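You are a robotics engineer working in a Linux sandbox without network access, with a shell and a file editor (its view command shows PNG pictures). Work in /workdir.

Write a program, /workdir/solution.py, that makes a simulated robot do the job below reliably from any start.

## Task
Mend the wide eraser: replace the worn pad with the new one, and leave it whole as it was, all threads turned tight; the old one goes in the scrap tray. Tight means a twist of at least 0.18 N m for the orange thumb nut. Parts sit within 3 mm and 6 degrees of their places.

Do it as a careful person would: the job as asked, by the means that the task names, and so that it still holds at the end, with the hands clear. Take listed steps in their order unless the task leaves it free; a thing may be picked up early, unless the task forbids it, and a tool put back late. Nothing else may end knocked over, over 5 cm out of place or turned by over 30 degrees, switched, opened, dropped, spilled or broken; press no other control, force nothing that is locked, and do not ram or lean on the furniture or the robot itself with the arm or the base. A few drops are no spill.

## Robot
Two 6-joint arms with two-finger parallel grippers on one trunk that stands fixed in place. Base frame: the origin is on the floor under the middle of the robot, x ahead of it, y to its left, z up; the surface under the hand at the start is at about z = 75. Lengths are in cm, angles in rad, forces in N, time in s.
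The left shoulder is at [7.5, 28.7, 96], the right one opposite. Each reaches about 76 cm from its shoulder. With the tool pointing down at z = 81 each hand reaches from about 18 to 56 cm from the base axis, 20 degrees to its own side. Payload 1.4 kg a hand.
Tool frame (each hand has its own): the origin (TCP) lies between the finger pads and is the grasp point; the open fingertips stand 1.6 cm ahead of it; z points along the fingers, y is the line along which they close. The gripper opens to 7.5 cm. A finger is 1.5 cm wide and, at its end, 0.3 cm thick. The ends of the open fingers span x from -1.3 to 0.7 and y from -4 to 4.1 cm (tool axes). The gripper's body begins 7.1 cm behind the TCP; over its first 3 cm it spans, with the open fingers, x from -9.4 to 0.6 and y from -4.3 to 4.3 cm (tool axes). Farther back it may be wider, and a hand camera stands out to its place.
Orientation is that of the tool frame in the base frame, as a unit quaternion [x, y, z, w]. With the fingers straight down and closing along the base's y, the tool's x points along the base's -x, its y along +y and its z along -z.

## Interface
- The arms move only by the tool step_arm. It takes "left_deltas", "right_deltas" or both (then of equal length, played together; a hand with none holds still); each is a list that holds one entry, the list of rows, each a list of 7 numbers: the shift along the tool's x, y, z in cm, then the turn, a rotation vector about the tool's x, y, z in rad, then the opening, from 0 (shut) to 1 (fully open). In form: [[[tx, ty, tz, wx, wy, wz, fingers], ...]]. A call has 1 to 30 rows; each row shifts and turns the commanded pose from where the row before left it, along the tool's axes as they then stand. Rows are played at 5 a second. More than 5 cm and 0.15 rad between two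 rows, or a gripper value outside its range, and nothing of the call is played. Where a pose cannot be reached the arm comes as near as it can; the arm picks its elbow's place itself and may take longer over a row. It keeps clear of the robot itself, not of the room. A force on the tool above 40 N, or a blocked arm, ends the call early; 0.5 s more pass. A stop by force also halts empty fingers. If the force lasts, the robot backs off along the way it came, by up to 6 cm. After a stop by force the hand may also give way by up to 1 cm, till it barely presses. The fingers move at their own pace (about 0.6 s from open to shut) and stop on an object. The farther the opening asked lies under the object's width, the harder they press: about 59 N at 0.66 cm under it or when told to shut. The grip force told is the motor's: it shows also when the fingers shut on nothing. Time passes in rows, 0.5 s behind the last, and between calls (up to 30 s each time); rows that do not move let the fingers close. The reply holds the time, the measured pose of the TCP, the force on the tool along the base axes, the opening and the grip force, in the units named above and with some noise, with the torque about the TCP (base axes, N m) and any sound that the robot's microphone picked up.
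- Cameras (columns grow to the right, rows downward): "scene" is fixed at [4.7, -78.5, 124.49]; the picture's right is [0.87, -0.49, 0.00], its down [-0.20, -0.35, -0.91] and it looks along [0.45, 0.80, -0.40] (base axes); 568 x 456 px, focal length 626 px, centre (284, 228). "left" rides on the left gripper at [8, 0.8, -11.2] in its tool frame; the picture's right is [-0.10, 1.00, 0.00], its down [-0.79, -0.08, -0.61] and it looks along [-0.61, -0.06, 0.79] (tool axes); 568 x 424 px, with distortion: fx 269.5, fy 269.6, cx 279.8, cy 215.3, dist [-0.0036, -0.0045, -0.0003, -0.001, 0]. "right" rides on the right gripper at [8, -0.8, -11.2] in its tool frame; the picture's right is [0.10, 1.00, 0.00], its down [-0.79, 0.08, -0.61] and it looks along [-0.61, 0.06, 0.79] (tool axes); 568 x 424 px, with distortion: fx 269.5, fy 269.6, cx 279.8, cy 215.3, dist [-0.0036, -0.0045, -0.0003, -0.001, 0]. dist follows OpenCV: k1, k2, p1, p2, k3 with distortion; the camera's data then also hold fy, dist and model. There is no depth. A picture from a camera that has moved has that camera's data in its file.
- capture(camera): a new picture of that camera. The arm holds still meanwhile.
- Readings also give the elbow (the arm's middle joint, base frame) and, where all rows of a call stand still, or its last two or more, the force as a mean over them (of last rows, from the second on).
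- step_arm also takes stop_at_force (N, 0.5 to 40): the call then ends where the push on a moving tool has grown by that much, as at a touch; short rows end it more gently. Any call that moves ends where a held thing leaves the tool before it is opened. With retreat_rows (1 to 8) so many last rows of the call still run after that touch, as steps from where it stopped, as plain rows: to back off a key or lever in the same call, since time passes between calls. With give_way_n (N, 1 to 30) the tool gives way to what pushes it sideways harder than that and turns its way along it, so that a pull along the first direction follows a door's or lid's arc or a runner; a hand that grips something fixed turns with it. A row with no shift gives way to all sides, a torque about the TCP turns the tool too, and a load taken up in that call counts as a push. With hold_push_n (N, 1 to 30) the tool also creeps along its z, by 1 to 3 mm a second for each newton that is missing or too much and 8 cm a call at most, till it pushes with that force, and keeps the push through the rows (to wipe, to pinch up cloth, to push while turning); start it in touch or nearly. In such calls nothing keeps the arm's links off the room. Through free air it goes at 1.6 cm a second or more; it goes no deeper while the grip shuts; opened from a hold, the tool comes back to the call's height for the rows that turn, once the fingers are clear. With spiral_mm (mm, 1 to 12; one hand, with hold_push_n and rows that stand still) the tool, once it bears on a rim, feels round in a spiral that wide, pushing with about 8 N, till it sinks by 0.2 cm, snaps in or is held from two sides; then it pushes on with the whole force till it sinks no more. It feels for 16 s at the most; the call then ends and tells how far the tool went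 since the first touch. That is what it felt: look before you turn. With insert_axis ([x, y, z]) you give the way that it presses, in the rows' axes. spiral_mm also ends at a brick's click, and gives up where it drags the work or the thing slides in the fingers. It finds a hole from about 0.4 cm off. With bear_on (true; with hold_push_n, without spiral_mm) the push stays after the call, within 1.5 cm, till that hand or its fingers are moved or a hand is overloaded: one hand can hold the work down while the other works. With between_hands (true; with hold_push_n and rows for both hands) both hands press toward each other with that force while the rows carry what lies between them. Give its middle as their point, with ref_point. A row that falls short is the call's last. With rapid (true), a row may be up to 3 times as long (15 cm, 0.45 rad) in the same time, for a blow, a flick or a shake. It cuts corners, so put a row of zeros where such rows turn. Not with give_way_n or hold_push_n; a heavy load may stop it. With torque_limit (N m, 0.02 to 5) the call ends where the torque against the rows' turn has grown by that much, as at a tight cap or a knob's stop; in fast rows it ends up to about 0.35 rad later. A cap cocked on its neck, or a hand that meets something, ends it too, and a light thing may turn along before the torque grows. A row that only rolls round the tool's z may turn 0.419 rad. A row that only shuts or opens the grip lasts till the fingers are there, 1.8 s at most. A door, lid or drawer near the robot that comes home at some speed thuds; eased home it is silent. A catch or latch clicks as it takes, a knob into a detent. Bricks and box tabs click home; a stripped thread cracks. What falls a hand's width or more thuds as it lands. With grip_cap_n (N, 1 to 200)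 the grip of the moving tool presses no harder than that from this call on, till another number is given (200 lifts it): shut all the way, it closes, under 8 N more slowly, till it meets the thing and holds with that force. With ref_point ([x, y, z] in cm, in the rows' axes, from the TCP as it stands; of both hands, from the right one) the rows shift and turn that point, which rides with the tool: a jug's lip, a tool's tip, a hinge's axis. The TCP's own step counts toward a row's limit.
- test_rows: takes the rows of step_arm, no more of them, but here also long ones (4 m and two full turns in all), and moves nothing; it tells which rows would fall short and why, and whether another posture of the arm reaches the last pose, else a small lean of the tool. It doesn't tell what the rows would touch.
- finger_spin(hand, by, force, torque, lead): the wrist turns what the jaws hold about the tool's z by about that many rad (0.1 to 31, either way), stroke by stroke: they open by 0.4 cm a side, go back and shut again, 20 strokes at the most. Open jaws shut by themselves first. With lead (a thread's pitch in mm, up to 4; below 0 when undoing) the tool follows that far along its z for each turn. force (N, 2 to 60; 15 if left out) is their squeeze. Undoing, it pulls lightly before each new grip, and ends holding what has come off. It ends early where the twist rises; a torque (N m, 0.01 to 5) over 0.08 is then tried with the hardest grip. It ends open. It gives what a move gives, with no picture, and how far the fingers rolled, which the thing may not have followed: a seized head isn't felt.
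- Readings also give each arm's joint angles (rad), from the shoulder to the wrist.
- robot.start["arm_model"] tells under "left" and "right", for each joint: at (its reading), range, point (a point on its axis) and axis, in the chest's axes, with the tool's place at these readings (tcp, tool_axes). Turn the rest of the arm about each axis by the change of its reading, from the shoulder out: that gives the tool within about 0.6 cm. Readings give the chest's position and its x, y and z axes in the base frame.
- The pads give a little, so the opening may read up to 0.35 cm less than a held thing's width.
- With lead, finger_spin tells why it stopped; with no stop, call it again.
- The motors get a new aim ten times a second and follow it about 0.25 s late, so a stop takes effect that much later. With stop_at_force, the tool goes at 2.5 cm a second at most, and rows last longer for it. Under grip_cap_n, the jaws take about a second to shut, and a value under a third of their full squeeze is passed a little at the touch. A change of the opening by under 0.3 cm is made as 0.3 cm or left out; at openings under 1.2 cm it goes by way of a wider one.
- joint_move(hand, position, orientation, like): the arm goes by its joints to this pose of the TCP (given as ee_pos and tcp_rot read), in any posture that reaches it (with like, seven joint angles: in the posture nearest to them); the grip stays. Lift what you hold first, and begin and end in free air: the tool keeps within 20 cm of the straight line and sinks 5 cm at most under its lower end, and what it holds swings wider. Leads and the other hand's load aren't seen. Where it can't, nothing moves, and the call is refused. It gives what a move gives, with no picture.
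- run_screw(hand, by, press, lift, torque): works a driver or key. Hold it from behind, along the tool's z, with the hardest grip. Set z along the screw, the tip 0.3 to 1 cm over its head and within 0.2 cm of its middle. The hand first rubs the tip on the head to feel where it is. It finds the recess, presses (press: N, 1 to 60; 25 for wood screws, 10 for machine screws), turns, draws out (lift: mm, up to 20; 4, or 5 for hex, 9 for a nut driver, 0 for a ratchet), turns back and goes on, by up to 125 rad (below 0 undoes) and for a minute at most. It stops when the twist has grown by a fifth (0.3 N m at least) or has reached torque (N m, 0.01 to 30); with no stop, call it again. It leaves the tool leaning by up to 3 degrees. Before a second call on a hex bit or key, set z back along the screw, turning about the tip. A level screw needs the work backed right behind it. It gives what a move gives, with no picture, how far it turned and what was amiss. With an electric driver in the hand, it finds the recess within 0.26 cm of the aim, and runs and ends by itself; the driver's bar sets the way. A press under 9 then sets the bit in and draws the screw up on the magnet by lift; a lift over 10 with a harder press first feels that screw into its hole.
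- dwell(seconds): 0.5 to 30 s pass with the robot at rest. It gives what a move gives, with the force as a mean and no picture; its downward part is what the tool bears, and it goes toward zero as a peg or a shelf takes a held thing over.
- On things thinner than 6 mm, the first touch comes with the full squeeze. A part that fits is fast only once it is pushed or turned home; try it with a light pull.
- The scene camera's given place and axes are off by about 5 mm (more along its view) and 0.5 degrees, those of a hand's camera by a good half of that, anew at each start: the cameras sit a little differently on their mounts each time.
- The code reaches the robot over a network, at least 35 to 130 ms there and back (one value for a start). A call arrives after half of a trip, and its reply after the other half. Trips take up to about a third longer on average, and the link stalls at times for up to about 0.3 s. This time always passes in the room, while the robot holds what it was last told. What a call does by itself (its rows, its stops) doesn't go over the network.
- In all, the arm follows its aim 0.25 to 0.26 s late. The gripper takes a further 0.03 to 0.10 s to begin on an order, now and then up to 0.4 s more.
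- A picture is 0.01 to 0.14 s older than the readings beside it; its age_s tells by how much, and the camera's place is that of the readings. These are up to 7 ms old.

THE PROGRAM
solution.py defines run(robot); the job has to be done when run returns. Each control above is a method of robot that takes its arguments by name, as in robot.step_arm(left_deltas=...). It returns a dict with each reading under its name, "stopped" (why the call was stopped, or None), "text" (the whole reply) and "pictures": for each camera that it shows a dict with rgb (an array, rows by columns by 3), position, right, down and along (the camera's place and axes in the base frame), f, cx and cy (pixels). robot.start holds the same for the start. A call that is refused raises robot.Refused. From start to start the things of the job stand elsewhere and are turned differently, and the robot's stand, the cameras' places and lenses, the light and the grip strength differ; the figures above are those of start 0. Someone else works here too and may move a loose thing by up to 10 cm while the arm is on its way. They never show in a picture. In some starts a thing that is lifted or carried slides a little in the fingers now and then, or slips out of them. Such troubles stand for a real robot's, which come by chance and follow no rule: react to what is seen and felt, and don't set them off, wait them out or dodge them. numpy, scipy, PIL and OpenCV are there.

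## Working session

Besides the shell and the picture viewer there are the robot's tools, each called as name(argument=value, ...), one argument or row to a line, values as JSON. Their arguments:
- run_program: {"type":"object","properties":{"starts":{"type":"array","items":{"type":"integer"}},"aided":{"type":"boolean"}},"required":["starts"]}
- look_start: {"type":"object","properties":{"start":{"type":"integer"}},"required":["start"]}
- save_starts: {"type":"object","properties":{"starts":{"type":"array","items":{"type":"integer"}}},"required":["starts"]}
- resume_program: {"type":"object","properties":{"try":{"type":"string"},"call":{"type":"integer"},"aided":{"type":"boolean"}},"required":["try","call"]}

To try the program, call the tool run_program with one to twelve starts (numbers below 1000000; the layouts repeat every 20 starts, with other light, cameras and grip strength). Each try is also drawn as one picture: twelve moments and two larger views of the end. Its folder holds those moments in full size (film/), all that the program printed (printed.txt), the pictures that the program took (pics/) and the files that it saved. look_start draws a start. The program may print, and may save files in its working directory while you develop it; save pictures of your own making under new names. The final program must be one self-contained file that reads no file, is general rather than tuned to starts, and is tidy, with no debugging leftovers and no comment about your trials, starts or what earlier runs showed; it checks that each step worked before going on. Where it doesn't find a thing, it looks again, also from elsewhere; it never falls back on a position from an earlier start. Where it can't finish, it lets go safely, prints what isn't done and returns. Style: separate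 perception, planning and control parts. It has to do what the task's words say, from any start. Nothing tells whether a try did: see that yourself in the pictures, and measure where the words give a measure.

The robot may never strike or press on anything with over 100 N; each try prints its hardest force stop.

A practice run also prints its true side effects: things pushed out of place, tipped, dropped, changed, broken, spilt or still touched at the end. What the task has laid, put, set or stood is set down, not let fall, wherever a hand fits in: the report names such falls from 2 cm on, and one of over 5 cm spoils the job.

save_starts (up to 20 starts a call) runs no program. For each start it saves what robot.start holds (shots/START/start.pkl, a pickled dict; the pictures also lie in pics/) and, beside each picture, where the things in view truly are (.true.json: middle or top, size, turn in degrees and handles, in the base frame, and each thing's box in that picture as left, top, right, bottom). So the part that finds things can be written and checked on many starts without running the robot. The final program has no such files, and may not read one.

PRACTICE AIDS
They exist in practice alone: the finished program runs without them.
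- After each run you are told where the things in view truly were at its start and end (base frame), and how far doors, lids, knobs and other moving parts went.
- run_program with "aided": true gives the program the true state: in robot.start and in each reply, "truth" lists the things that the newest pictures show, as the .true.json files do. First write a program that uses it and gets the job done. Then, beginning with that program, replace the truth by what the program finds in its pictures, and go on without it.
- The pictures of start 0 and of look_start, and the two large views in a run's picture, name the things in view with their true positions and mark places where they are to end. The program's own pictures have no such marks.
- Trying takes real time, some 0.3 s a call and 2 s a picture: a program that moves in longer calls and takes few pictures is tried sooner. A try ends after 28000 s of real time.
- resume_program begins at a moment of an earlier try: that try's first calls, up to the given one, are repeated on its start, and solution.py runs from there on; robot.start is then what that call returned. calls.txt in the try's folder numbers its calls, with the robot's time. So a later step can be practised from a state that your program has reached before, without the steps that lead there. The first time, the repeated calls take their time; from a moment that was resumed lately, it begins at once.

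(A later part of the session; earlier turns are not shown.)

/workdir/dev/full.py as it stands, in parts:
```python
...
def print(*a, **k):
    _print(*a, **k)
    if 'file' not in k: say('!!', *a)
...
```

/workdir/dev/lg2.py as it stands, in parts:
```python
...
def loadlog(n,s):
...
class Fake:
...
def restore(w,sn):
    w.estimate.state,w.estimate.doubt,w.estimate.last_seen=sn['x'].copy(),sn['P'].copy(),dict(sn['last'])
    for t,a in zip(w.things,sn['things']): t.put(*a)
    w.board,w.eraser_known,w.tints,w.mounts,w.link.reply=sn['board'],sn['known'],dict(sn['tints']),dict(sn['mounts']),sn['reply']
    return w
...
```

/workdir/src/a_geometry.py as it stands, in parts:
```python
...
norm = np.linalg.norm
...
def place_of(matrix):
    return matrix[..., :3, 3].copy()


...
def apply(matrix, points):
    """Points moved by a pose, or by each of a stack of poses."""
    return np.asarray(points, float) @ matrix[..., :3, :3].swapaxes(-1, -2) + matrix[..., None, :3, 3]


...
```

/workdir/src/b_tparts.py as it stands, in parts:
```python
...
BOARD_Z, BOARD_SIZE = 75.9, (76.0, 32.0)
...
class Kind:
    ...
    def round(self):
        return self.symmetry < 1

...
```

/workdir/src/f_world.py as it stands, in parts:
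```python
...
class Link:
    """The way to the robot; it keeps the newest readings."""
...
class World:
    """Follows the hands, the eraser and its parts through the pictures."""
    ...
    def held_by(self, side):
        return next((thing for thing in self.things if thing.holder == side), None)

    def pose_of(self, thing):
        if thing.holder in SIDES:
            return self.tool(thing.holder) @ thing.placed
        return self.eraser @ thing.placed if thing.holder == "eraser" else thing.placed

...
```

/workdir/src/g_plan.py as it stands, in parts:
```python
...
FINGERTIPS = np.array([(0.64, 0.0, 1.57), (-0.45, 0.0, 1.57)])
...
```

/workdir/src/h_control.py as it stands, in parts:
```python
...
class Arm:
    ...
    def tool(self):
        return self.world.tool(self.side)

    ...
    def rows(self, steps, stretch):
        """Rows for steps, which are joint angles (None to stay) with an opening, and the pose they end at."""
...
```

```bash
cd /workdir/runs; ls -la 019_start2 | head -20; grep -n "pressed\|TWIST\|glimpse\|^== .*tight" 019_start2/log.txt | cut -c1-150 | sed -n 3,75p
```

```text
total 84416
drwxr-xr-x  4 agent agent     4096 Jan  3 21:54 .
drwxr-xr-x 51 agent agent     4096 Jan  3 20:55 ..
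-rw-r--r--  1 agent agent    13952 Jan  1  1970 calls.txt
drwxr-xr-x  2 agent agent     4096 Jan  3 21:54 film
-rw-r--r--  1 agent agent  1078907 Jan  1  1970 film.png
-rw-r--r--  1 agent agent    53193 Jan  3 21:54 log.txt
-rw-r--r--  1 agent agent 30293111 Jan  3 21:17 log0.pkl
-rw-r--r--  1 agent agent 30310127 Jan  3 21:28 log1.pkl
-rw-r--r--  1 agent agent 24528071 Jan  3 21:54 log2.pkl
drwxr-xr-x  2 agent agent    20480 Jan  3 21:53 pics
-rw-r--r--  1 agent agent       88 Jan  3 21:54 printed.txt
-rw-r--r--  1 agent agent   105656 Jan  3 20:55 solution.py
394:== #445 t674 tighten the second nut
414:   pressed 1.36->1.16 twist 0.060 T 0.06 F [1.4, -0.1, 18.7]
415:   pressed 1.16->0.96 twist 0.079 T 0.08 F [-3.3, 0.9, 17.4]
416:   pressed 0.96->0.76 twist 0.051 T 0.05 F [2.2, -1.6, 18.9]
417:   pressed 0.76->0.56 twist 0.079 T 0.08 F [-3.5, 0.8, 17.5]
418:   pressed 0.56->0.36 twist 0.060 T 0.06 F [-3.1, -0.4, 17.5]
419:   pressed 0.36->0.16 twist 0.030 T 0.03 F [-0.4, -0.7, 17.3]
420:   pressed 0.16->-0.04 twist 0.040 T 0.04 F [2.6, -2.0, 18.2]
421:   pressed -0.04->-0.24 twist 0.070 T 0.07 F [1.9, -2.3, 19.0]
422:   pressed -0.24->-0.44 twist 0.040 T 0.04 F [-1.5, 1.0, 18.1]
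423:   pressed -0.44->-0.64 twist 0.020 T 0.02 F [1.8, -0.9, 18.4]
424:   pressed -0.64->-0.84 twist 0.070 T 0.07 F [1.1, -1.7, 19.4]
425:   pressed -0.84->-1.04 twist 0.050 T 0.05 F [-2.7, 0.5, 17.4]
426:   pressed -1.04->-1.24 twist 0.070 T 0.07 F [-1.3, -0.5, 18.5]
427:   pressed -1.24->-1.44 twist 0.050 T 0.05 F [-2.3, 0.5, 17.8]
428:   pressed -1.44->-1.64 twist 0.070 T 0.07 F [0.7, -1.5, 18.0]
429:   pressed -1.64->-1.84 twist 0.060 T 0.06 F [1.4, -1.4, 19.0]
430:   pressed -1.84->-2.04 twist 0.100 T 0.10 F [-0.8, 1.0, 18.3]
431:   pressed -2.04->-2.24 twist -0.020 T -0.02 F [-0.1, 0.8, 19.8]
432:   pressed -2.24->-2.44 twist 0.050 T 0.05 F [2.3, -1.2, 18.0]
433: TWIST 0.000
436:   pressed 1.36->1.16 twist 0.080 T 0.08 F [2.4, -0.5, 19.6]
437:   pressed 1.16->0.96 twist 0.059 T 0.06 F [-3.6, 2.5, 19.3]
438:   pressed 0.96->0.76 twist 0.019 T 0.02 F [-2.9, 2.4, 18.7]
439:   pressed 0.76->0.56 twist 0.080 T 0.08 F [-2.2, 1.0, 17.4]
440:   pressed 0.56->0.36 twist 0.090 T 0.09 F [-1.0, 1.5, 17.7]
441:   pressed 0.36->0.16 twist 0.050 T 0.05 F [-2.6, 1.7, 18.2]
442:   pressed 0.16->-0.04 twist 0.020 T 0.02 F [-0.5, -0.4, 17.6]
443:   pressed -0.04->-0.24 twist 0.020 T 0.02 F [-2.3, 0.8, 18.6]
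444:   pressed -0.24->-0.44 twist 0.060 T 0.06 F [2.3, -2.8, 20.2]
445:   pressed -0.44->-0.64 twist 0.030 T 0.03 F [-3.1, 0.3, 18.3]
446:   pressed -0.64->-0.84 twist 0.050 T 0.05 F [2.5, -1.3, 19.5]
447:   pressed -0.84->-1.04 twist 0.050 T 0.05 F [-0.9, 0.2, 20.6]
448:   pressed -1.04->-1.24 twist 0.090 T 0.09 F [-0.8, -0.4, 18.1]
449:   pressed -1.24->-1.44 twist 0.150 T 0.15 F [0.6, -0.5, 20.6]
450:   pressed -1.44->-1.51 twist 0.280 T 0.28 F [-0.7, 0.2, 17.9]
451:   #537 glimpse -99.4 0.62/259 true [-100.0] nuts [(167.0, 75.9), (156.0, 80.1)]
452:   pressed -1.51->-1.58 twist 0.280 T 0.28 F [-2.0, 0.2, 18.4]
453:   #539 glimpse -99.6 0.57/236 true [-100.0] nuts [(167.0, 75.9), (153.0, 80.1)]
454:   pressed -1.58->-1.65 twist 0.331 T 0.33 F [-3.3, 0.6, 18.7]
455:   #541 glimpse -98.8 0.53/237 true [-100.0] nuts [(167.0, 75.9), (149.0, 80.1)]
456:   pressed -1.65->-1.72 twist 0.310 T 0.31 F [0.9, -1.8, 19.6]
457:   #543 glimpse -99.6 0.55/197 true [-100.0] nuts [(167.0, 75.9), (146.0, 80.1)]
458:   pressed -1.72->-1.79 twist 0.380 T 0.38 F [-2.1, 0.0, 18.9]
459:   #545 glimpse -98.7 0.55/198 true [-100.0] nuts [(167.0, 75.9), (142.0, 80.1)]
460: TWIST 0.281
490:== #573 t864 tighten the first nut
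509:   pressed 1.78->1.58 twist 0.063 T 0.06 F [-3.4, -0.7, 18.9]
510:   pressed 1.58->1.38 twist 0.073 T 0.07 F [-3.0, -1.2, 18.3]
511:   pressed 1.38->1.18 twist 0.039 T 0.04 F [0.3, -0.9, 18.3]
512:   pressed 1.18->0.98 twist 0.071 T 0.07 F [-2.2, -0.8, 19.3]
513:   pressed 0.98->0.78 twist 0.089 T 0.09 F [1.1, -0.8, 20.6]
514:   pressed 0.78->0.58 twist 0.032 T 0.03 F [-3.5, 0.3, 18.3]
515:   pressed 0.58->0.38 twist 0.039 T 0.04 F [0.3, -1.2, 20.3]
516:   pressed 0.38->0.18 twist -0.019 T -0.02 F [-4.7, 0.4, 19.4]
517:   pressed 0.18->-0.02 twist 0.079 T 0.08 F [4.1, -1.2, 19.4]
518:   pressed -0.02->-0.22 twist 0.030 T 0.03 F [1.0, -0.7, 20.1]
519:   pressed -0.22->-0.42 twist 0.019 T 0.02 F [-2.9, 0.1, 19.5]
520:   pressed -0.42->-0.62 twist 0.040 T 0.04 F [0.9, -0.4, 20.6]
521:   pressed -0.62->-0.82 twist 0.022 T 0.02 F [1.8, 0.4, 20.2]
522:   pressed -0.82->-1.02 twist 0.040 T 0.04 F [1.4, -1.4, 20.8]
523:   pressed -1.02->-1.22 twist 0.042 T 0.04 F [2.4, -0.5, 19.1]
524:   pressed -1.22->-1.42 twist 0.071 T 0.07 F [1.1, -0.1, 20.2]
525:   pressed -1.42->-1.62 twist 0.032 T 0.03 F [1.8, -0.2, 21.5]
526:   pressed -1.62->-1.82 twist 0.010 T 0.01 F [0.4, 0.3, 21.3]
527:   pressed -1.82->-2.02 twist 0.043 T 0.04 F [2.9, -0.8, 19.6]
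528:   pressed -2.02->-2.12 twist 0.010 T 0.01 F [1.3, 1.8, 20.8]
529: TWIST 0.000
531:   pressed 1.78->1.58 twist 0.083 T 0.08 F [-2.7, 0.0, 17.0]
532:   pressed 1.58->1.38 twist 0.084 T 0.08 F [-3.9, -1.3, 18.0]
533:   pressed 1.38->1.18 twist 0.073 T 0.07 F [-4.3, -1.9, 17.6]
534:   pressed 1.18->0.98 twist 0.043 T 0.04 F [-3.8, 0.0, 16.7]
535:   pressed 0.98->0.78 twist 0.062 T 0.06 F [-3.0, -0.4, 17.4]
```

```bash
cd /workdir/runs; grep -H "offset" 019_start*/log.txt | cut -c5-170 | sed 's/log.txt: *offset//'
```

```text
start0/ nut 0.77/82 [-0.01 -0.01 -0.13  0.   -0.    0.  ] true [46.5, 7.0] yaw 172.0 tilt 0 z 4.8 rel [-10.03   0.07]
start0/ nut 0.80/82 [ 0.01 -0.   -0.04 -0.    0.   -0.  ] true [48.6, -13.4] yaw 179.0 tilt 0 z 4.8 rel [10.07  0.15]
start0/ new pad 0.71/68 [-0.05  0.12  0.09  0.03 -0.    0.01] true [47.4, -3.4] yaw -83.0 tilt 0 z 2.2 rel [0. 0.]
start0/ new pad 0.73/93 [-0.14  0.06  0.13  0.02  0.02  0.02] true [46.8, 1.3] yaw -84.0 tilt 0 z 2.2 rel [-4.74 -0.11]
start0/ new pad 0.76/76 [ 0.    0.08  0.04  0.02 -0.    0.  ] true [47.9, -8.1] yaw -84.0 tilt 0 z 2.2 rel [4.73 0.01]
start1/ nut 0.79/83 [ 0.01 -0.01  0.02 -0.    0.    0.  ] true [27.1, -20.1] yaw 155.0 tilt 0 z 4.8 rel [-10.06   0.05]
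start1/ nut 0.88/83 [ 0.02 -0.02  0.02  0.    0.   -0.  ] true [32.1, -0.8] yaw 156.0 tilt 0 z 4.8 rel [10.09  0.04]
start1/ new pad 0.57/87 [ 0.01 -0.09  0.12 -0.01 -0.   -0.  ] true [29.9, -11.4] yaw 77.0 tilt 0 z 2.2 rel [-0.1  -0.02]
start1/ new pad 0.71/109 [-0.11 -0.07  0.58 -0.04  0.02 -0.  ] true [28.8, -16.0] yaw -103.0 tilt 0 z 2.2 rel [-4.83  0.01]
start1/ new pad 0.65/139 [-0.1   0.14  0.19  0.02  0.   -0.  ] true [28.8, -16.0] yaw -103.0 tilt 0 z 2.2 rel [-4.83  0.01]
start1/ new pad 0.76/62 [-0.03  0.15  0.09  0.02 -0.01  0.01] true [30.9, -6.7] yaw -103.0 tilt 0 z 2.2 rel [4.71 0.06]
start10/ nut 0.82/83 [ 0.01  0.01 -0.01  0.    0.   -0.  ] true [37.6, 16.0] yaw -152.0 tilt 0 z 4.8 rel [-9.94 -0.02]
start10/ nut 0.76/81 [ 0.05  0.01 -0.07  0.    0.    0.  ] true [55.4, 6.0] yaw -146.0 tilt 0 z 4.8 rel [10.02  0.04]
start14/ nut 0.80/83 [ 0.   -0.   -0.01  0.    0.   -0.  ] true [29.7, -4.9] yaw 149.0 tilt 0 z 4.8 rel [-10.05  -0.05]
start14/ nut 0.76/83 [-0.02 -0.   -0.29  0.   -0.   -0.  ] true [30.9, 15.5] yaw 163.0 tilt 0 z 4.8 rel [ 9.94 -0.03]
start14/ nut 0.74/84 [-0.01  0.03 -0.27 -0.   -0.   -0.  ] true [30.7, 15.5] yaw -26.0 tilt 0 z 4.8 rel [9.93 0.07]
start14/ nut 0.74/84 [ 0.01  0.02 -0.27 -0.    0.   -0.  ] true [30.7, 15.6] yaw 98.0 tilt 0 z 4.8 rel [9.93 0.07]
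start14/ nut 0.76/84 [-0.01  0.01 -0.3  -0.   -0.    0.  ] true [30.8, 15.6] yaw -144.0 tilt 0 z 4.8 rel [9.93 0.07]
start14/ nut 0.77/84 [-0.02  0.   -0.31  0.   -0.   -0.  ] true [30.9, 15.6] yaw 83.0 tilt 0 z 4.8 rel [ 9.94 -0.03]
start14/ nut 0.77/84 [ 0.01  0.03 -0.32 -0.    0.    0.  ] true [30.8, 15.7] yaw -29.0 tilt 0 z 4.8 rel [10.03  0.07]
start14/ nut 0.79/85 [-0.    0.01 -0.35 -0.   -0.    0.  ] true [30.8, 15.7] yaw -119.0 tilt 0 z 4.8 rel [10.04 -0.03]
start16/ nut 0.73/71 [ 0.01  0.   -0.03  0.    0.   -0.  ] true [20.0, 26.7] yaw -145.0 tilt 0 z 4.8 rel [-9.96 -0.09]
start16/ nut 0.84/83 [-0.    0.01 -0.08  0.   -0.    0.  ] true [34.8, 13.1] yaw -137.0 tilt 0 z 4.8 rel [10.06  0.04]
start16/ new pad 0.69/100 [-0.02  0.    0.32  0.02 -0.03  0.01] true [27.3, 19.9] yaw -42.0 tilt 0 z 2.2 rel [0. 0.]
start16/ new pad 0.70/116 [-0.03 -0.1   0.26 -0.06 -0.01 -0.01] true [27.3, 19.9] yaw -42.0 tilt 0 z 2.2 rel [0. 0.]
start16/ new pad 0.72/112 [-0.05 -0.06  0.36 -0.04  0.01  0.01] true [23.8, 23.1] yaw -42.0 tilt 0 z 2.2 rel [-4.74  0.04]
start16/ new pad 0.76/119 [-0.07 -0.06  0.27 -0.02 -0.   -0.01] true [23.8, 23.1] yaw -42.0 tilt 0 z 2.2 rel [-4.74  0.04]
start16/ new pad 0.74/92 [-0.04 -0.07  0.14 -0.01 -0.02 -0.01] true [30.8, 16.8] yaw -42.0 tilt 0 z 2.2 rel [4.68 0.04]
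start16/ frame 0.57/170 [ 0.11  0.01 -0.19  0.   -0.01 -0.  ] true [27.4, 19.9] yaw -42.0 tilt 0 z 2.6 rel [0.07 0.07]
start16/ washer 0.96/63 [ 0.05 -0.03 -0.02  0.    0.    0.  ] true [19.9, 26.1] yaw 19.0 tilt 0 z 3.4 rel [-9.99  0.06]
start16/ washer 0.89/65 [-0.01  0.03  0.   -0.   -0.    0.  ] true [34.7, 12.4] yaw -43.0 tilt 0 z 3.4 rel [10.05  0.07]
start16/ nut 0.86/84 [-0.01  0.01 -0.02 -0.   -0.    0.  ] true [34.6, 12.4] yaw -93.0 tilt 0 z 4.8 rel [9.98 0.01]
start16/ nut 0.86/87 [-0.01 -0.   -0.   -0.   -0.   -0.  ] true [35.0, 12.5] yaw -114.0 tilt 0 z 4.2 rel [ 9.98 -0.03]
start16/ nut 0.88/83 [-0.03  0.   -0.03 -0.   -0.   -0.  ] true [20.2, 25.9] yaw -88.0 tilt 0 z 4.8 rel [-9.98  0.03]
start16/ nut 0.82/75 [-0.    0.01 -0.05 -0.   -0.   -0.  ] true [20.1, 24.5] yaw -118.0 tilt 0 z 4.2 rel [-10.04  -0.07]
start16/ nut 0.00/0 None true [20.1, 24.5] yaw -118.0 tilt 0 z 4.2 rel [-10.04  -0.07]
start16/ nut 0.89/89 [-0.01 -0.   -0.04  0.   -0.   -0.  ] true [33.9, 9.9] yaw -119.0 tilt 0 z 4.2 rel [10.04  0.07]
start16/ frame 0.84/153 [ 0.07  0.01 -0.06 -0.02  0.01  0.  ] true [27.1, 17.2] yaw -47.0 tilt 0 z 2.6 rel [0.07 0.07]
start16/ new pad 0.70/38 [ 0.01 -0.01  0.1   0.   -0.01  0.01] true [27.0, 17.2] yaw -46.0 tilt 0 z 2.2 rel [0. 0.]
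start16/ new pad 0.67/43 [ 0.08  0.01  0.02  0.   -0.03 -0.  ] true [23.8, 20.6] yaw -47.0 tilt 0 z 2.2 rel [-4.67 -0.02]
start16/ new pad 0.72/43 [-0.01 -0.01  0.03 -0.    0.    0.  ] true [30.2, 13.8] yaw -46.0 tilt 0 z 2.2 rel [4.67 0.02]
start16/ nut 0.88/70 [-0.   -0.02  0.02  0.    0.    0.  ] true [20.1, 24.5] yaw -118.0 tilt 0 z 4.2 rel [-10.04  -0.07]
start2/ nut 0.81/83 [-0.01  0.01 -0.02  0.    0.   -0.  ] true [52.6, 25.5] yaw 167.0 tilt 0 z 4.8 rel [-10.01   0.11]
start2/ nut 0.75/81 [ 0.    0.02 -0.04 -0.    0.    0.  ] true [48.5, 4.8] yaw 165.0 tilt 0 z 4.8 rel [10.04  0.04]
start2/ new pad 0.64/101 [-0.04 -0.09  0.09 -0.02  0.   -0.01] true [49.9, 14.9] yaw -99.0 tilt 0 z 2.2 rel [-0.08 -0.11]
start2/ new pad 0.65/119 [-0.11  0.02  0.65 -0.03 -0.05  0.  ] true [50.7, 19.5] yaw -100.0 tilt 0 z 2.2 rel [-4.75 -0.04]
start2/ new pad 0.76/153 [ 0.06 -0.1   0.21 -0.03  0.    0.  ] true [50.7, 19.5] yaw -100.0 tilt 0 z 2.2 rel [-4.75 -0.04]
start2/ new pad 0.88/42 [-0.04  0.07  0.11  0.02  0.02  0.01] true [49.2, 10.2] yaw -99.0 tilt 0 z 2.2 rel [ 4.67 -0.07]
start2/ frame 0.83/177 [-0.03  0.05 -0.2  -0.01  0.01  0.  ] true [50.0, 14.8] yaw -99.0 tilt 0 z 2.6 rel [0. 0.]
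start2/ washer 0.92/64 [-0.    0.01  0.13  0.   -0.   -0.  ] true [51.7, 24.5] yaw -100.0 tilt 0 z 3.4 rel [-10.04   0.13]
start2/ washer 0.93/65 [ 0.01 -0.01 -0.    0.   -0.   -0.  ] true [48.4, 4.7] yaw -99.0 tilt 0 z 3.4 rel [10.03 -0.03]
start2/ nut 0.85/82 [ 0.01 -0.02 -0.11  0.    0.   -0.  ] true [48.3, 4.8] yaw 167.0 tilt 0 z 4.8 rel [10.03  0.14]
start2/ nut 0.88/87 [-0.01 -0.01 -0.    0.   -0.   -0.  ] true [48.3, 4.9] yaw 142.0 tilt 0 z 4.2 rel [9.95 0.03]
start2/ nut 0.87/82 [-0.04 -0.01 -0.03  0.   -0.    0.  ] true [51.7, 24.6] yaw 165.0 tilt 0 z 4.8 rel [-10.04  -0.04]
start2/ nut 0.89/86 [-0.01  0.01 -0.01 -0.   -0.   -0.  ] true [51.8, 24.8] yaw 139.0 tilt 0 z 4.2 rel [-9.95 -0.04]
start2/ nut 0.94/70 [ 0.    0.01 -0.02 -0.    0.   -0.  ] true [51.8, 24.8] yaw 139.0 tilt 0 z 4.2 rel [-9.95 -0.04]
start2/ nut 0.00/0 None true [47.4, 5.3] yaw 139.0 tilt 0 z 4.2 rel [10.04  0.06]
start2/ frame 0.78/212 [ 0.06 -0.01 -0.01  0.03 -0.01 -0.  ] true [49.5, 15.0] yaw -103.0 tilt 0 z 2.6 rel [ 0.12 -0.07]
start2/ new pad 0.73/42 [ 0.02  0.02 -0.01  0.01 -0.01  0.  ] true [49.5, 15.1] yaw -102.0 tilt 0 z 2.2 rel [ 0.02 -0.1 ]
start2/ new pad 0.75/47 [ 0.    0.02  0.1   0.01  0.01 -0.  ] true [50.6, 19.6] yaw -103.0 tilt 0 z 2.2 rel [-4.61 -0.04]
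start2/ new pad 0.72/38 [ 0.    0.03  0.    0.   -0.    0.  ] true [48.5, 10.5] yaw -102.0 tilt 0 z 2.2 rel [ 4.73 -0.04]
start2/ nut 0.92/89 [-0.    0.01 -0.03 -0.   -0.    0.  ] true [47.4, 5.3] yaw 139.0 tilt 0 z 4.2 rel [10.04  0.06]
start3/ nut 0.85/83 [ 0.01  0.    0.02 -0.    0.   -0.  ] true [36.6, -5.8] yaw 150.0 tilt 0 z 4.8 rel [-10.03   0.07]
start3/ nut 0.59/83 [-0.03 -0.01 -0.09  0.   -0.01 -0.  ] true [43.4, 13.0] yaw 155.0 tilt 0 z 4.8 rel [10.    0.02]
start3/ new pad 0.67/104 [ 0.05  0.    0.17 -0.01  0.   -0.01] true [39.9, 3.6] yaw 70.0 tilt 0 z 2.2 rel [-0.03  0.09]
start3/ new pad 0.74/95 [ 0.08  0.01  0.17 -0.01  0.01  0.01] true [38.4, -0.8] yaw -110.0 tilt 0 z 2.2 rel [-4.68 -0.  ]
start3/ new pad 0.65/114 [ 0.07 -0.02  0.23 -0.02 -0.01  0.  ] true [41.5, 8.1] yaw -110.0 tilt 0 z 2.2 rel [4.74 0.13]
start3/ frame 0.58/173 [-0.04 -0.01 -0.04  0.01  0.02 -0.  ] true [40.1, 3.6] yaw -110.0 tilt 0 z 2.6 rel [ 0.03 -0.09]
start3/ washer 0.86/62 [-0.02 -0.01 -0.04  0.   -0.    0.  ] true [36.9, -6.2] yaw -145.0 tilt 0 z 3.4 rel [-10.06   0.03]
start3/ washer 0.87/63 [ 0.03 -0.01 -0.03 -0.    0.   -0.  ] true [43.4, 12.8] yaw -115.0 tilt 0 z 3.4 rel [10.02  0.07]
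start3/ nut 0.89/83 [-0.    0.03 -0.05 -0.   -0.    0.  ] true [43.5, 12.8] yaw 156.0 tilt 0 z 4.8 rel [9.93 0.03]
start3/ nut 0.88/87 [ 0.    0.   -0.01 -0.    0.    0.  ] true [43.7, 12.7] yaw 135.0 tilt 0 z 4.2 rel [10.    0.02]
start3/ nut 0.84/84 [-0.02  0.02 -0.13 -0.   -0.   -0.  ] true [36.9, -6.1] yaw 166.0 tilt 0 z 4.8 rel [-10.    -0.02]
start3/ nut 0.92/87 [-0.02  0.   -0.03 -0.   -0.    0.  ] true [37.1, -6.1] yaw 140.0 tilt 0 z 4.2 rel [-10.    -0.02]
start3/ nut 0.86/88 [-0.    0.03  0.02 -0.    0.   -0.  ] true [37.1, -6.1] yaw 140.0 tilt 0 z 4.2 rel [-10.    -0.02]
start3/ nut 0.92/88 [-0.   -0.   -0.01 -0.    0.   -0.  ] true [43.9, 12.7] yaw 135.0 tilt 0 z 4.2 rel [10.    0.02]
start3/ frame 0.68/194 [ 0.01 -0.09  0.01  0.01  0.    0.01] true [40.6, 3.3] yaw -110.0 tilt 0 z 2.6 rel [ 0.03 -0.09]
start3/ new pad 0.75/49 [-0.02  0.02 -0.01  0.    0.    0.  ] true [40.5, 3.3] yaw 71.0 tilt 0 z 2.2 rel [ 0. -0.]
start3/ new pad 0.75/50 [ 0.    0.02  0.03 -0.    0.   -0.  ] true [38.9, -1.1] yaw -110.0 tilt 0 z 2.2 rel [-4.68 -0.  ]
start3/ new pad 0.75/56 [ 0.07  0.   -0.01  0.   -0.01 -0.  ] true [42.1, 7.7] yaw -110.0 tilt 0 z 2.2 rel [4.68 0.  ]
start9/ nut 0.82/83 [-0.    0.   -0.03  0.   -0.    0.  ] true [42.8, -15.3] yaw 131.0 tilt 0 z 4.8 rel [-9.88 -0.04]
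```

```bash
cd /workdir/runs; sed -n '/undo the second nut/,/put the worn/p' 019_start10/log.txt | cut -c1-190 | sed 's/ cpu.*//; s/look //' | head -150
```

```text
== #91 t164 undo the second nut
 left 0.33 -1.78..0.62
  #95 t169 left True E 43.49 8.16 -47.0 true ([43.7, 8.1], -48.0) 0.79/378
  #97 t172 left True E 43.50 8.15 -46.9 true ([43.7, 8.1], -48.0) 0.88/258
  #99 t176 left True E 43.49 8.14 -46.9 true ([43.7, 8.1], -48.0) 0.75/322
 left 0.33 -1.78..0.62
  #103 t179 left True E 43.54 8.11 -47.0 true ([43.7, 8.1], -48.0) 0.73/398
  #105 t182 left True E 43.52 8.12 -47.0 true ([43.7, 8.1], -48.0) 0.64/373
  #107 t184 left True E 43.50 8.12 -47.0 true ([43.7, 8.1], -48.0) 0.68/376
  #109 t185 left True E 43.49 8.10 -47.0 true ([43.7, 8.1], -48.0) 0.66/377
   pressed -1.78->-0.78 twist -0.040 T -0.04 F [1.4, -1.3, 13.4]
  #115 t195 left True E 43.53 8.05 -47.2 true ([43.8, 8.0], -48.0) 0.66/370
  #118 t201 left True E 43.58 8.08 -47.3 true ([43.8, 8.0], -48.0) 0.63/378
  #120 t203 left True E 43.58 8.09 -47.2 true ([43.8, 8.0], -48.0) 0.65/371
  #122 t205 left True E 43.58 8.08 -47.2 true ([43.8, 8.0], -48.0) 0.62/380
  #125 t211 left True E 43.64 8.24 -47.0 true ([43.7, 8.0], -48.0) 0.66/369
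  #127 t213 left True E 43.61 8.17 -47.1 true ([43.7, 8.0], -48.0) 0.64/386
  #129 t214 left True E 43.58 8.12 -47.2 true ([43.7, 8.0], -48.0) 0.64/376
  #132 t221 left True E 43.83 8.09 -46.5 true ([43.9, 7.9], -47.0) 0.68/365
  #134 t223 left True E 43.86 8.10 -46.5 true ([43.9, 7.9], -47.0) 0.64/380
  #136 t224 left True E 43.93 8.11 -46.5 true ([43.9, 7.9], -47.0) 0.67/376
  #139 t231 left True E 43.96 8.09 -45.9 true ([44.1, 7.9], -46.0) 0.64/378
  #141 t233 left True E 44.21 8.27 -45.7 true ([44.1, 7.9], -46.0) 0.25/376 0.65/369
  #143 t235 left True E 44.22 8.26 -45.7 true ([44.1, 7.9], -46.0) 0.62/374
  #146 t241 left True E 44.44 8.60 -43.6 true ([44.2, 8.2], -44.0) 0.68/354
  #148 t243 left True E 44.51 8.67 -43.5 true ([44.2, 8.2], -44.0) 0.63/375
  #151 t249 left True E 44.75 8.91 -41.4 true ([44.5, 8.4], -42.0) 0.69/377
  #153 t251 left True E 44.85 8.96 -41.3 true ([44.5, 8.4], -42.0) 0.65/380
  #156 t257 left True E 45.05 9.18 -38.9 true ([44.7, 8.7], -40.0) 0.70/376
  #158 t259 left True E 45.02 9.18 -38.9 true ([44.7, 8.7], -40.0) 0.70/382
  #161 t265 left True E 45.13 9.49 -36.4 true ([44.9, 9.0], -37.0) 0.71/373
  #163 t267 left True E 45.01 9.43 -36.7 true ([44.9, 9.0], -37.0) 0.73/396
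  #166 t274 left True E 45.58 9.56 -35.1 true ([45.2, 9.1], -36.0) 0.71/388
  #168 t276 left True E 45.53 9.55 -35.2 true ([45.2, 9.1], -36.0) 0.73/399
  #171 t282 left True E 45.75 9.65 -33.5 true ([45.6, 9.2], -34.0) 0.71/389
  #173 t284 left True E 45.80 9.68 -33.4 true ([45.6, 9.2], -34.0) 0.69/395
  #175 t286 left True E 45.88 9.71 -33.4 true ([45.6, 9.2], -34.0) 0.66/408
  #178 t292 left True E 46.00 9.69 -31.2 true ([46.0, 9.3], -32.0) 0.72/397
  #180 t294 left True E 46.02 9.75 -31.2 true ([46.0, 9.3], -32.0) 0.70/407
  #182 t295 left True E 46.38 9.52 -31.5 true ([46.0, 9.3], -32.0) 0.37/413 0.56/409
  #185 t303 left True E 45.94 9.65 -31.3 true ([45.8, 9.3], -32.0) 0.69/399
  #187 t304 left True E 45.96 9.62 -31.4 true ([45.8, 9.3], -32.0) 0.70/421
  #189 t306 left True E 45.90 9.58 -31.4 true ([45.8, 9.3], -32.0) 0.71/413
  #192 t313 left True E 45.92 9.83 -30.8 true ([45.7, 9.5], -31.0) 0.71/393
  #194 t315 left True E 45.84 9.88 -30.8 true ([45.7, 9.5], -31.0) 0.68/415
  #197 t321 left True E 45.84 10.10 -29.0 true ([45.8, 9.8], -29.0) 0.71/416
  #199 t323 left True E 45.93 10.23 -28.8 true ([45.8, 9.8], -29.0) 0.66/426
  #201 t325 left True E 45.83 10.17 -28.8 true ([45.8, 9.8], -29.0) 0.70/428
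  #204 t331 left True E 46.03 10.39 -27.3 true ([45.9, 10.0], -28.0) 0.70/424
  #206 t333 left True E 46.03 10.37 -27.3 true ([45.9, 10.0], -28.0) 0.71/430
  #208 t335 left True E 46.11 10.41 -27.3 true ([45.9, 10.0], -28.0) 0.67/438
  #211 t341 left True E 46.07 10.60 -24.5 true ([46.1, 10.2], -25.0) 0.73/428
  #213 t343 left True E 46.12 10.62 -24.5 true ([46.1, 10.2], -25.0) 0.74/434
  #215 t345 left True E 46.18 10.68 -24.4 true ([46.1, 10.2], -25.0) 0.71/434
  #218 t351 left True E 46.27 10.69 -24.3 true ([46.2, 10.2], -25.0) 0.73/431
  #220 t353 left True E 46.20 10.64 -24.3 true ([46.2, 10.2], -25.0) 0.71/430
  #223 t359 left True E 46.30 10.58 -24.3 true ([46.3, 10.2], -25.0) 0.73/439
  #225 t360 left True E 46.36 10.63 -24.2 true ([46.3, 10.2], -25.0) 0.71/458
   offset nut 0.76/81 [ 0.05  0.01 -0.07  0.    0.    0.  ] true [55.4, 6.0] yaw -146.0 tilt 0 z 4.8 rel [10.02  0.04]
== #225 t360 take off the second nut
 pick nut left tilt 0.48 hd -0.42 goal [51.48  0.53 75.9 ]
  #229 t365 left True E 46.29 10.47 -24.2 true ([46.3, 10.2], -25.0) 0.76/237
  #231 t367 left True E 46.27 10.46 -24.3 true ([46.3, 10.2], -25.0) 0.75/221
  #233 t370 left True E 46.26 10.43 -24.3 true ([46.3, 10.2], -25.0) 0.61/278
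  #235 t372 left True E 46.28 10.45 -24.3 true ([46.3, 10.2], -25.0) 0.60/275
  #237 t374 left True E 46.27 10.44 -24.4 true ([46.3, 10.1], -25.0) 0.64/192
     held left est [55.38  6.29] rel [10.01 -0.03  4.8 ] yaw 0.2 tilt 0.4 true [55.4, 5.9] yaw -146.0 tilt 0 z 4.8 rel [10.02  0.04]
   #238 crept miss [-0.19 -0.03 -0.48] F [4.6, -1.9, 0.2]
  #239 t377 left True E 45.84 10.60 -24.6 true ([45.7, 10.4], -25.0) 0.60/228
     held left est [55.19  6.25] rel [10.31 -0.06  6.53] yaw 0.3 tilt 0.6 true [55.2, 5.9] yaw -146.0 tilt 3 z 6.3 rel [10.51 -0.06]
 picked o 2.50 left est [55.19  6.25] rel [10.31 -0.06  6.53] yaw 0.3 tilt 0.6 true [55.2, 5.9] yaw -146.0 tilt 3 z 6.3 rel [10.51 -0.06]
  #241 t381 left True E 45.78 10.51 -24.5 true ([45.7, 10.4], -25.0) 0.58/241
     held left est [51.4   0.58] rel [ 9.24 -6.71  1.12] yaw 0.2 tilt 0.1 true [51.3, 0.4] yaw -146.0 tilt 3 z 1.0 rel [ 9.3 -6.7]
   #242 crept miss [-0.01  0.    0.47] F [0.5, 0.9, 0.1]
  #245 t386 left True E 45.76 10.51 -24.5 true ([45.7, 10.4], -25.0) 0.57/271
   follow nut True 0.57/271 0.91/80 | board est [51.55  0.45] rel [ 9.47 -6.76  0.  ] yaw 0.0 tilt 0.0 true [51.4, 0.3] yaw -146.0 tilt 0 z 0.0 rel [ 9.43 -6.74]
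 put board est [51.55  0.45] rel [ 9.47 -6.76  0.  ] yaw 0.0 tilt 0.0 true [51.4, 0.3] yaw -146.0 tilt 0 z 0.0 rel [ 9.43 -6.74]
== #245 t386 take off the second washer
 pick washer left tilt 0.33 hd -0.69 goal [46.84  2.38 75.9 ]
  #249 t389 left True E 45.69 10.59 -24.5 true ([45.7, 10.4], -25.0) 0.63/270
  #251 t392 left True E 45.68 10.59 -24.5 true ([45.7, 10.4], -25.0) 0.65/279
  #253 t394 left True E 45.70 10.60 -24.6 true ([45.7, 10.4], -25.0) 0.65/278
  #255 t395 left True E 45.70 10.58 -24.6 true ([45.7, 10.4], -25.0) 0.65/276
  #257 t398 left True E 45.72 10.61 -24.6 true ([45.7, 10.4], -25.0) 0.59/219
     held left est [54.89  6.43] rel [10.09  0.02  3.36] yaw 0.0 tilt 0.3 true [54.8, 6.3] yaw -27.0 tilt 0 z 3.4 rel [9.98 0.13]
   #258 crept miss [-0.12  0.1  -0.24] F [-1.0, 0.2, -0.1]
  #259 t401 left True E 45.60 10.62 -24.5 true ([45.7, 10.4], -25.0) 0.60/206
     held left est [54.74  6.53] rel [10.02  0.05  6.71] yaw -0.4 tilt 0.7 true [54.8, 6.4] yaw -27.0 tilt 0 z 6.8 rel [9.94 0.22]
 picked o 2.07 left est [54.74  6.53] rel [10.02  0.05  6.71] yaw -0.4 tilt 0.7 true [54.8, 6.4] yaw -27.0 tilt 0 z 6.8 rel [9.94 0.22]
  #261 t406 left True E 45.59 10.50 -24.3 true ([45.7, 10.4], -25.0) 0.57/312
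     held left est [46.69  2.83] rel [ 4.16 -6.54  1.28] yaw -0.2 tilt 0.4 true [46.6, 2.8] yaw -26.0 tilt 0 z 1.3 rel [ 4.03 -6.51]
   #262 crept miss [ 0.16 -0.02  0.32] F [0.4, 0.4, 1.0]
  #265 t411 left True E 45.58 10.48 -24.4 true ([45.7, 10.4], -25.0) 0.58/342
   follow washer True 0.58/342 0.91/68 | board est [47.01  2.38] rel [ 4.64 -6.78  0.  ] yaw -0.1 tilt 0.0 true [47.0, 2.4] yaw -26.0 tilt 0 z 0.0 rel [ 4.56 -6.7 ]
 put board est [47.01  2.38] rel [ 4.64 -6.78  0.  ] yaw -0.1 tilt 0.0 true [47.0, 2.4] yaw -26.0 tilt 0 z 0.0 rel [ 4.56 -6.7 ]
== #265 t411 take off the first washer
 pick washer left tilt 0.00 hd -0.43 goal [40.47 20.6  75.9 ]
  #269 t414 left True E 45.56 10.53 -24.5 true ([45.7, 10.4], -25.0) 0.72/314
  #271 t417 left True E 45.56 10.51 -24.5 true ([45.7, 10.4], -25.0) 0.72/213
  #273 t419 left True E 45.57 10.51 -24.5 true ([45.7, 10.4], -25.0) 0.74/213
  #275 t421 left True E 45.56 10.52 -24.5 true ([45.7, 10.4], -25.0) 0.73/214
  #277 t423 left True E 45.55 10.51 -24.5 true ([45.7, 10.4], -25.0) 0.70/137
     held left est [36.53 14.67] rel [-9.93  0.05  3.39] yaw 0.1 tilt 0.2 true [36.7, 14.7] yaw -25.0 tilt 0 z 3.4 rel [-9.97  0.09]
   #278 crept miss [-0.01 -0.01 -0.29] F [1.0, -0.5, -0.8]
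  #279 t426 left True E 45.53 10.51 -24.3 true ([45.7, 10.4], -25.0) 0.67/150
     held left est [36.53 14.66] rel [-9.91  0.07  6.63] yaw -0.1 tilt 0.3 true [36.8, 14.7] yaw -25.0 tilt 0 z 6.6 rel [-9.88  0.14]
 picked o 2.11 left est [36.53 14.66] rel [-9.91  0.07  6.63] yaw -0.1 tilt 0.3 true [36.8, 14.7] yaw -25.0 tilt 0 z 6.6 rel [-9.88  0.14]
  #281 t430 left True E 45.51 10.53 -24.3 true ([45.7, 10.4], -25.0) 0.71/173
     held left est [40.47 20.42] rel [-8.67  6.94  1.44] yaw -0.3 tilt 0.1 true [40.8, 20.4] yaw -25.0 tilt 0 z 1.5 rel [-8.67  6.99]
   #282 crept miss [ 0.13 -0.09  0.32] F [-0.3, -0.3, 2.2]
  #285 t435 left True E 45.51 10.54 -24.4 true ([45.7, 10.4], -25.0) 0.74/171
   follow washer True 0.74/171 0.88/74 | board est [40.6  20.47] rel [-8.57  7.01  0.  ] yaw 0.2 tilt 0.0 true [40.9, 20.4] yaw -25.0 tilt 0 z 0.0 rel [-8.58  7.03]
 put board est [40.6  20.47] rel [-8.57  7.01  0.  ] yaw 0.2 tilt 0.0 true [40.9, 20.4] yaw -25.0 tilt 0 z 0.0 rel [-8.58  7.03]
== #285 t435 take off the frame
 pick frame left tilt 0.00 hd -0.43 goal [41.51 26.54 75.9 ]
  #289 t438 left True E 45.46 10.55 -24.4 true ([45.7, 10.4], -25.0) 0.54/403 0.54/403
  #291 t442 left True E 45.48 10.56 -24.4 true ([45.7, 10.4], -25.0) 0.51/303 0.50/305
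  #293 t445 left True E 45.48 10.60 -24.3 true ([45.7, 10.4], -25.0) 0.49/302 0.50/302
  #295 t448 left True E 45.49 10.56 -24.3 true ([45.7, 10.4], -25.0) 0.53/291 0.53/292
!! While trying to take off the frame: the fingers did not get the frame.
 pick frame left tilt 0.00 hd -0.42 goal [41.49 26.56 75.9 ]
  #301 t454 left True E 45.47 10.60 -24.3 true ([45.7, 10.4], -25.0) 0.51/403 0.51/403
  #303 t458 left True E 45.45 10.54 -24.3 true ([45.7, 10.4], -25.0) 0.54/319 0.54/319
  #305 t460 left True E 45.46 10.57 -24.4 true ([45.7, 10.4], -25.0) 0.49/296 0.49/296
  #307 t463 left True E 45.46 10.57 -24.4 true ([45.7, 10.4], -25.0) 0.50/298 0.50/298
  #309 t466 left True E 45.47 10.58 -24.4 true ([45.7, 10.5], -25.0) 0.64/149
     held left est [45.49 10.57] rel [ 0.02 -0.01  2.56] yaw 0.1 tilt 0.1 true [45.7, 10.5] yaw -25.0 tilt 0 z 2.6 rel [0. 0.]
   #310 crept miss [ 0.04  0.07 -0.9 ] F [-0.9, 0.3, -4.0]
  #311 t470 left False E 45.47 10.58 -24.4 true ([45.8, 10.4], -25.0) 0.06/151 0.12/115 0.12/373 0.11/368 0.16/311
     held left est [45.5  10.64] rel [0.   0.07 6.06] yaw 0.1 tilt 0.6 true [45.8, 10.4] yaw -25.0 tilt 0 z 6.0 rel [0. 0.]
 picked o 5.43 left est [45.5  10.64] rel [0.   0.07 6.06] yaw 0.1 tilt 0.6 true [45.8, 10.4] yaw -25.0 tilt 0 z 6.0 rel [0. 0.]
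  #313 t478 left False E 45.47 10.58 -24.4 true ([42.7, 25.3], -25.0) 0.02/258 0.03/265 0.10/230 0.08/117 0.08/197
     held left est [42.38 25.75] rel [-9.07 12.54  2.43] yaw -0.2 tilt 2.8 true [42.7, 25.3] yaw -25.0 tilt 1 z 2.6 rel [0. 0.]
   #314 crept miss [ 0.83 -0.7   2.58] F [-1.4, -4.0, 15.3]
  #317 t485 left False E 45.47 10.58 -24.4 true ([42.7, 25.3], -25.0) 0.02/209 0.02/163 0.25/442 0.22/327 0.25/422
   follow frame False 0.26/325 0.18/328 0.26/306 | board est [42.37 25.84] rel [-9.12 12.62  0.  ] yaw -0.2 tilt 0.0 true [42.7, 25.3] yaw -25.0 tilt 0 z 2.6 rel [0. 0.]
   LOSE frame board est [42.37 25.84] rel [-9.12 12.62  0.  ] yaw -0.2 tilt 0.0 true [42.7, 25.3] yaw -25.0 tilt 0 z 2.6 rel [0. 0.]
 put None est [42.37 25.84] rel [-9.12 12.62  0.  ] yaw -0.2 tilt 0.0 true [42.7, 25.3] yaw -25.0 tilt 0 z 2.6 rel [0. 0.]
== #317 t485 put the worn pad in the scrap tray
```

```bash
cd /workdir/dev; cat > t2.py <<'E'
from lg2 import *
run=int(sys.argv[1])
for s in map(int,sys.argv[2:]):
    L,S=loadlog(run,s);w=World(Link(Fake(L)))
    for i,(name,k,r) in enumerate(L):
        if name=='step_arm' and 'grip_cap_n' in k:
            h='left' if 'left_deltas' in k else 'right';rows=k[h+'_deltas'][0]
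            if rows[0][6]>0: continue
            j=i+1 if ('after',i+1) in S else i-1
            if ('after',j) not in S or (j==i-1 and r[h+'_opening']<4): continue
            restore(w,S[('after',j)][0]);T=w.tool(h);o=r[h+'_opening']
            tips=[apply(T,FINGERTIPS+Y*sg*o/2)[:,2].min()-BOARD_Z for sg in (1,-1)]
            t=w.held_by(h)
            z=None
            if t:
                c=[x for x in r.get('truth',[])+L[j][2]['truth'] if 'centre' in x and abs(x['size'][2]-t.kind.size[2])<.15 and abs(x['size'][0]-t.kind.size[0])<.3]
                z=min(c,key=lambda x:norm(np.array(x['centre'][:2])-place_of(w.pose_of(t))[:2]))['foot_top_z'][0]-BOARD_Z
            print(s,i,t and t.kind.name,'o %.2f'%o,'tips over foot',np.array(tips)-(z or 0),'est foot err',t and round(w.pose_of(t)[2,3]-BOARD_Z-z,2),'F',r[h+'_gripper_force'])
E
./py t2.py 19 0 1 2 3 10 16 | sort -k3,3 -s
```

```text
Traceback (most recent call last):
  File "/workdir/dev/t2.py", line 16, in <module>
    c=[x for x in r.get('truth',[])+L[j][2]['truth'] if 'centre' in x and abs(x['size'][2]-t.kind.size[2])<.15 and abs(x['size'][0]-t.kind.size[0])<.3]
                                                                              ~^^^^^^^^
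KeyError: 'size'
```

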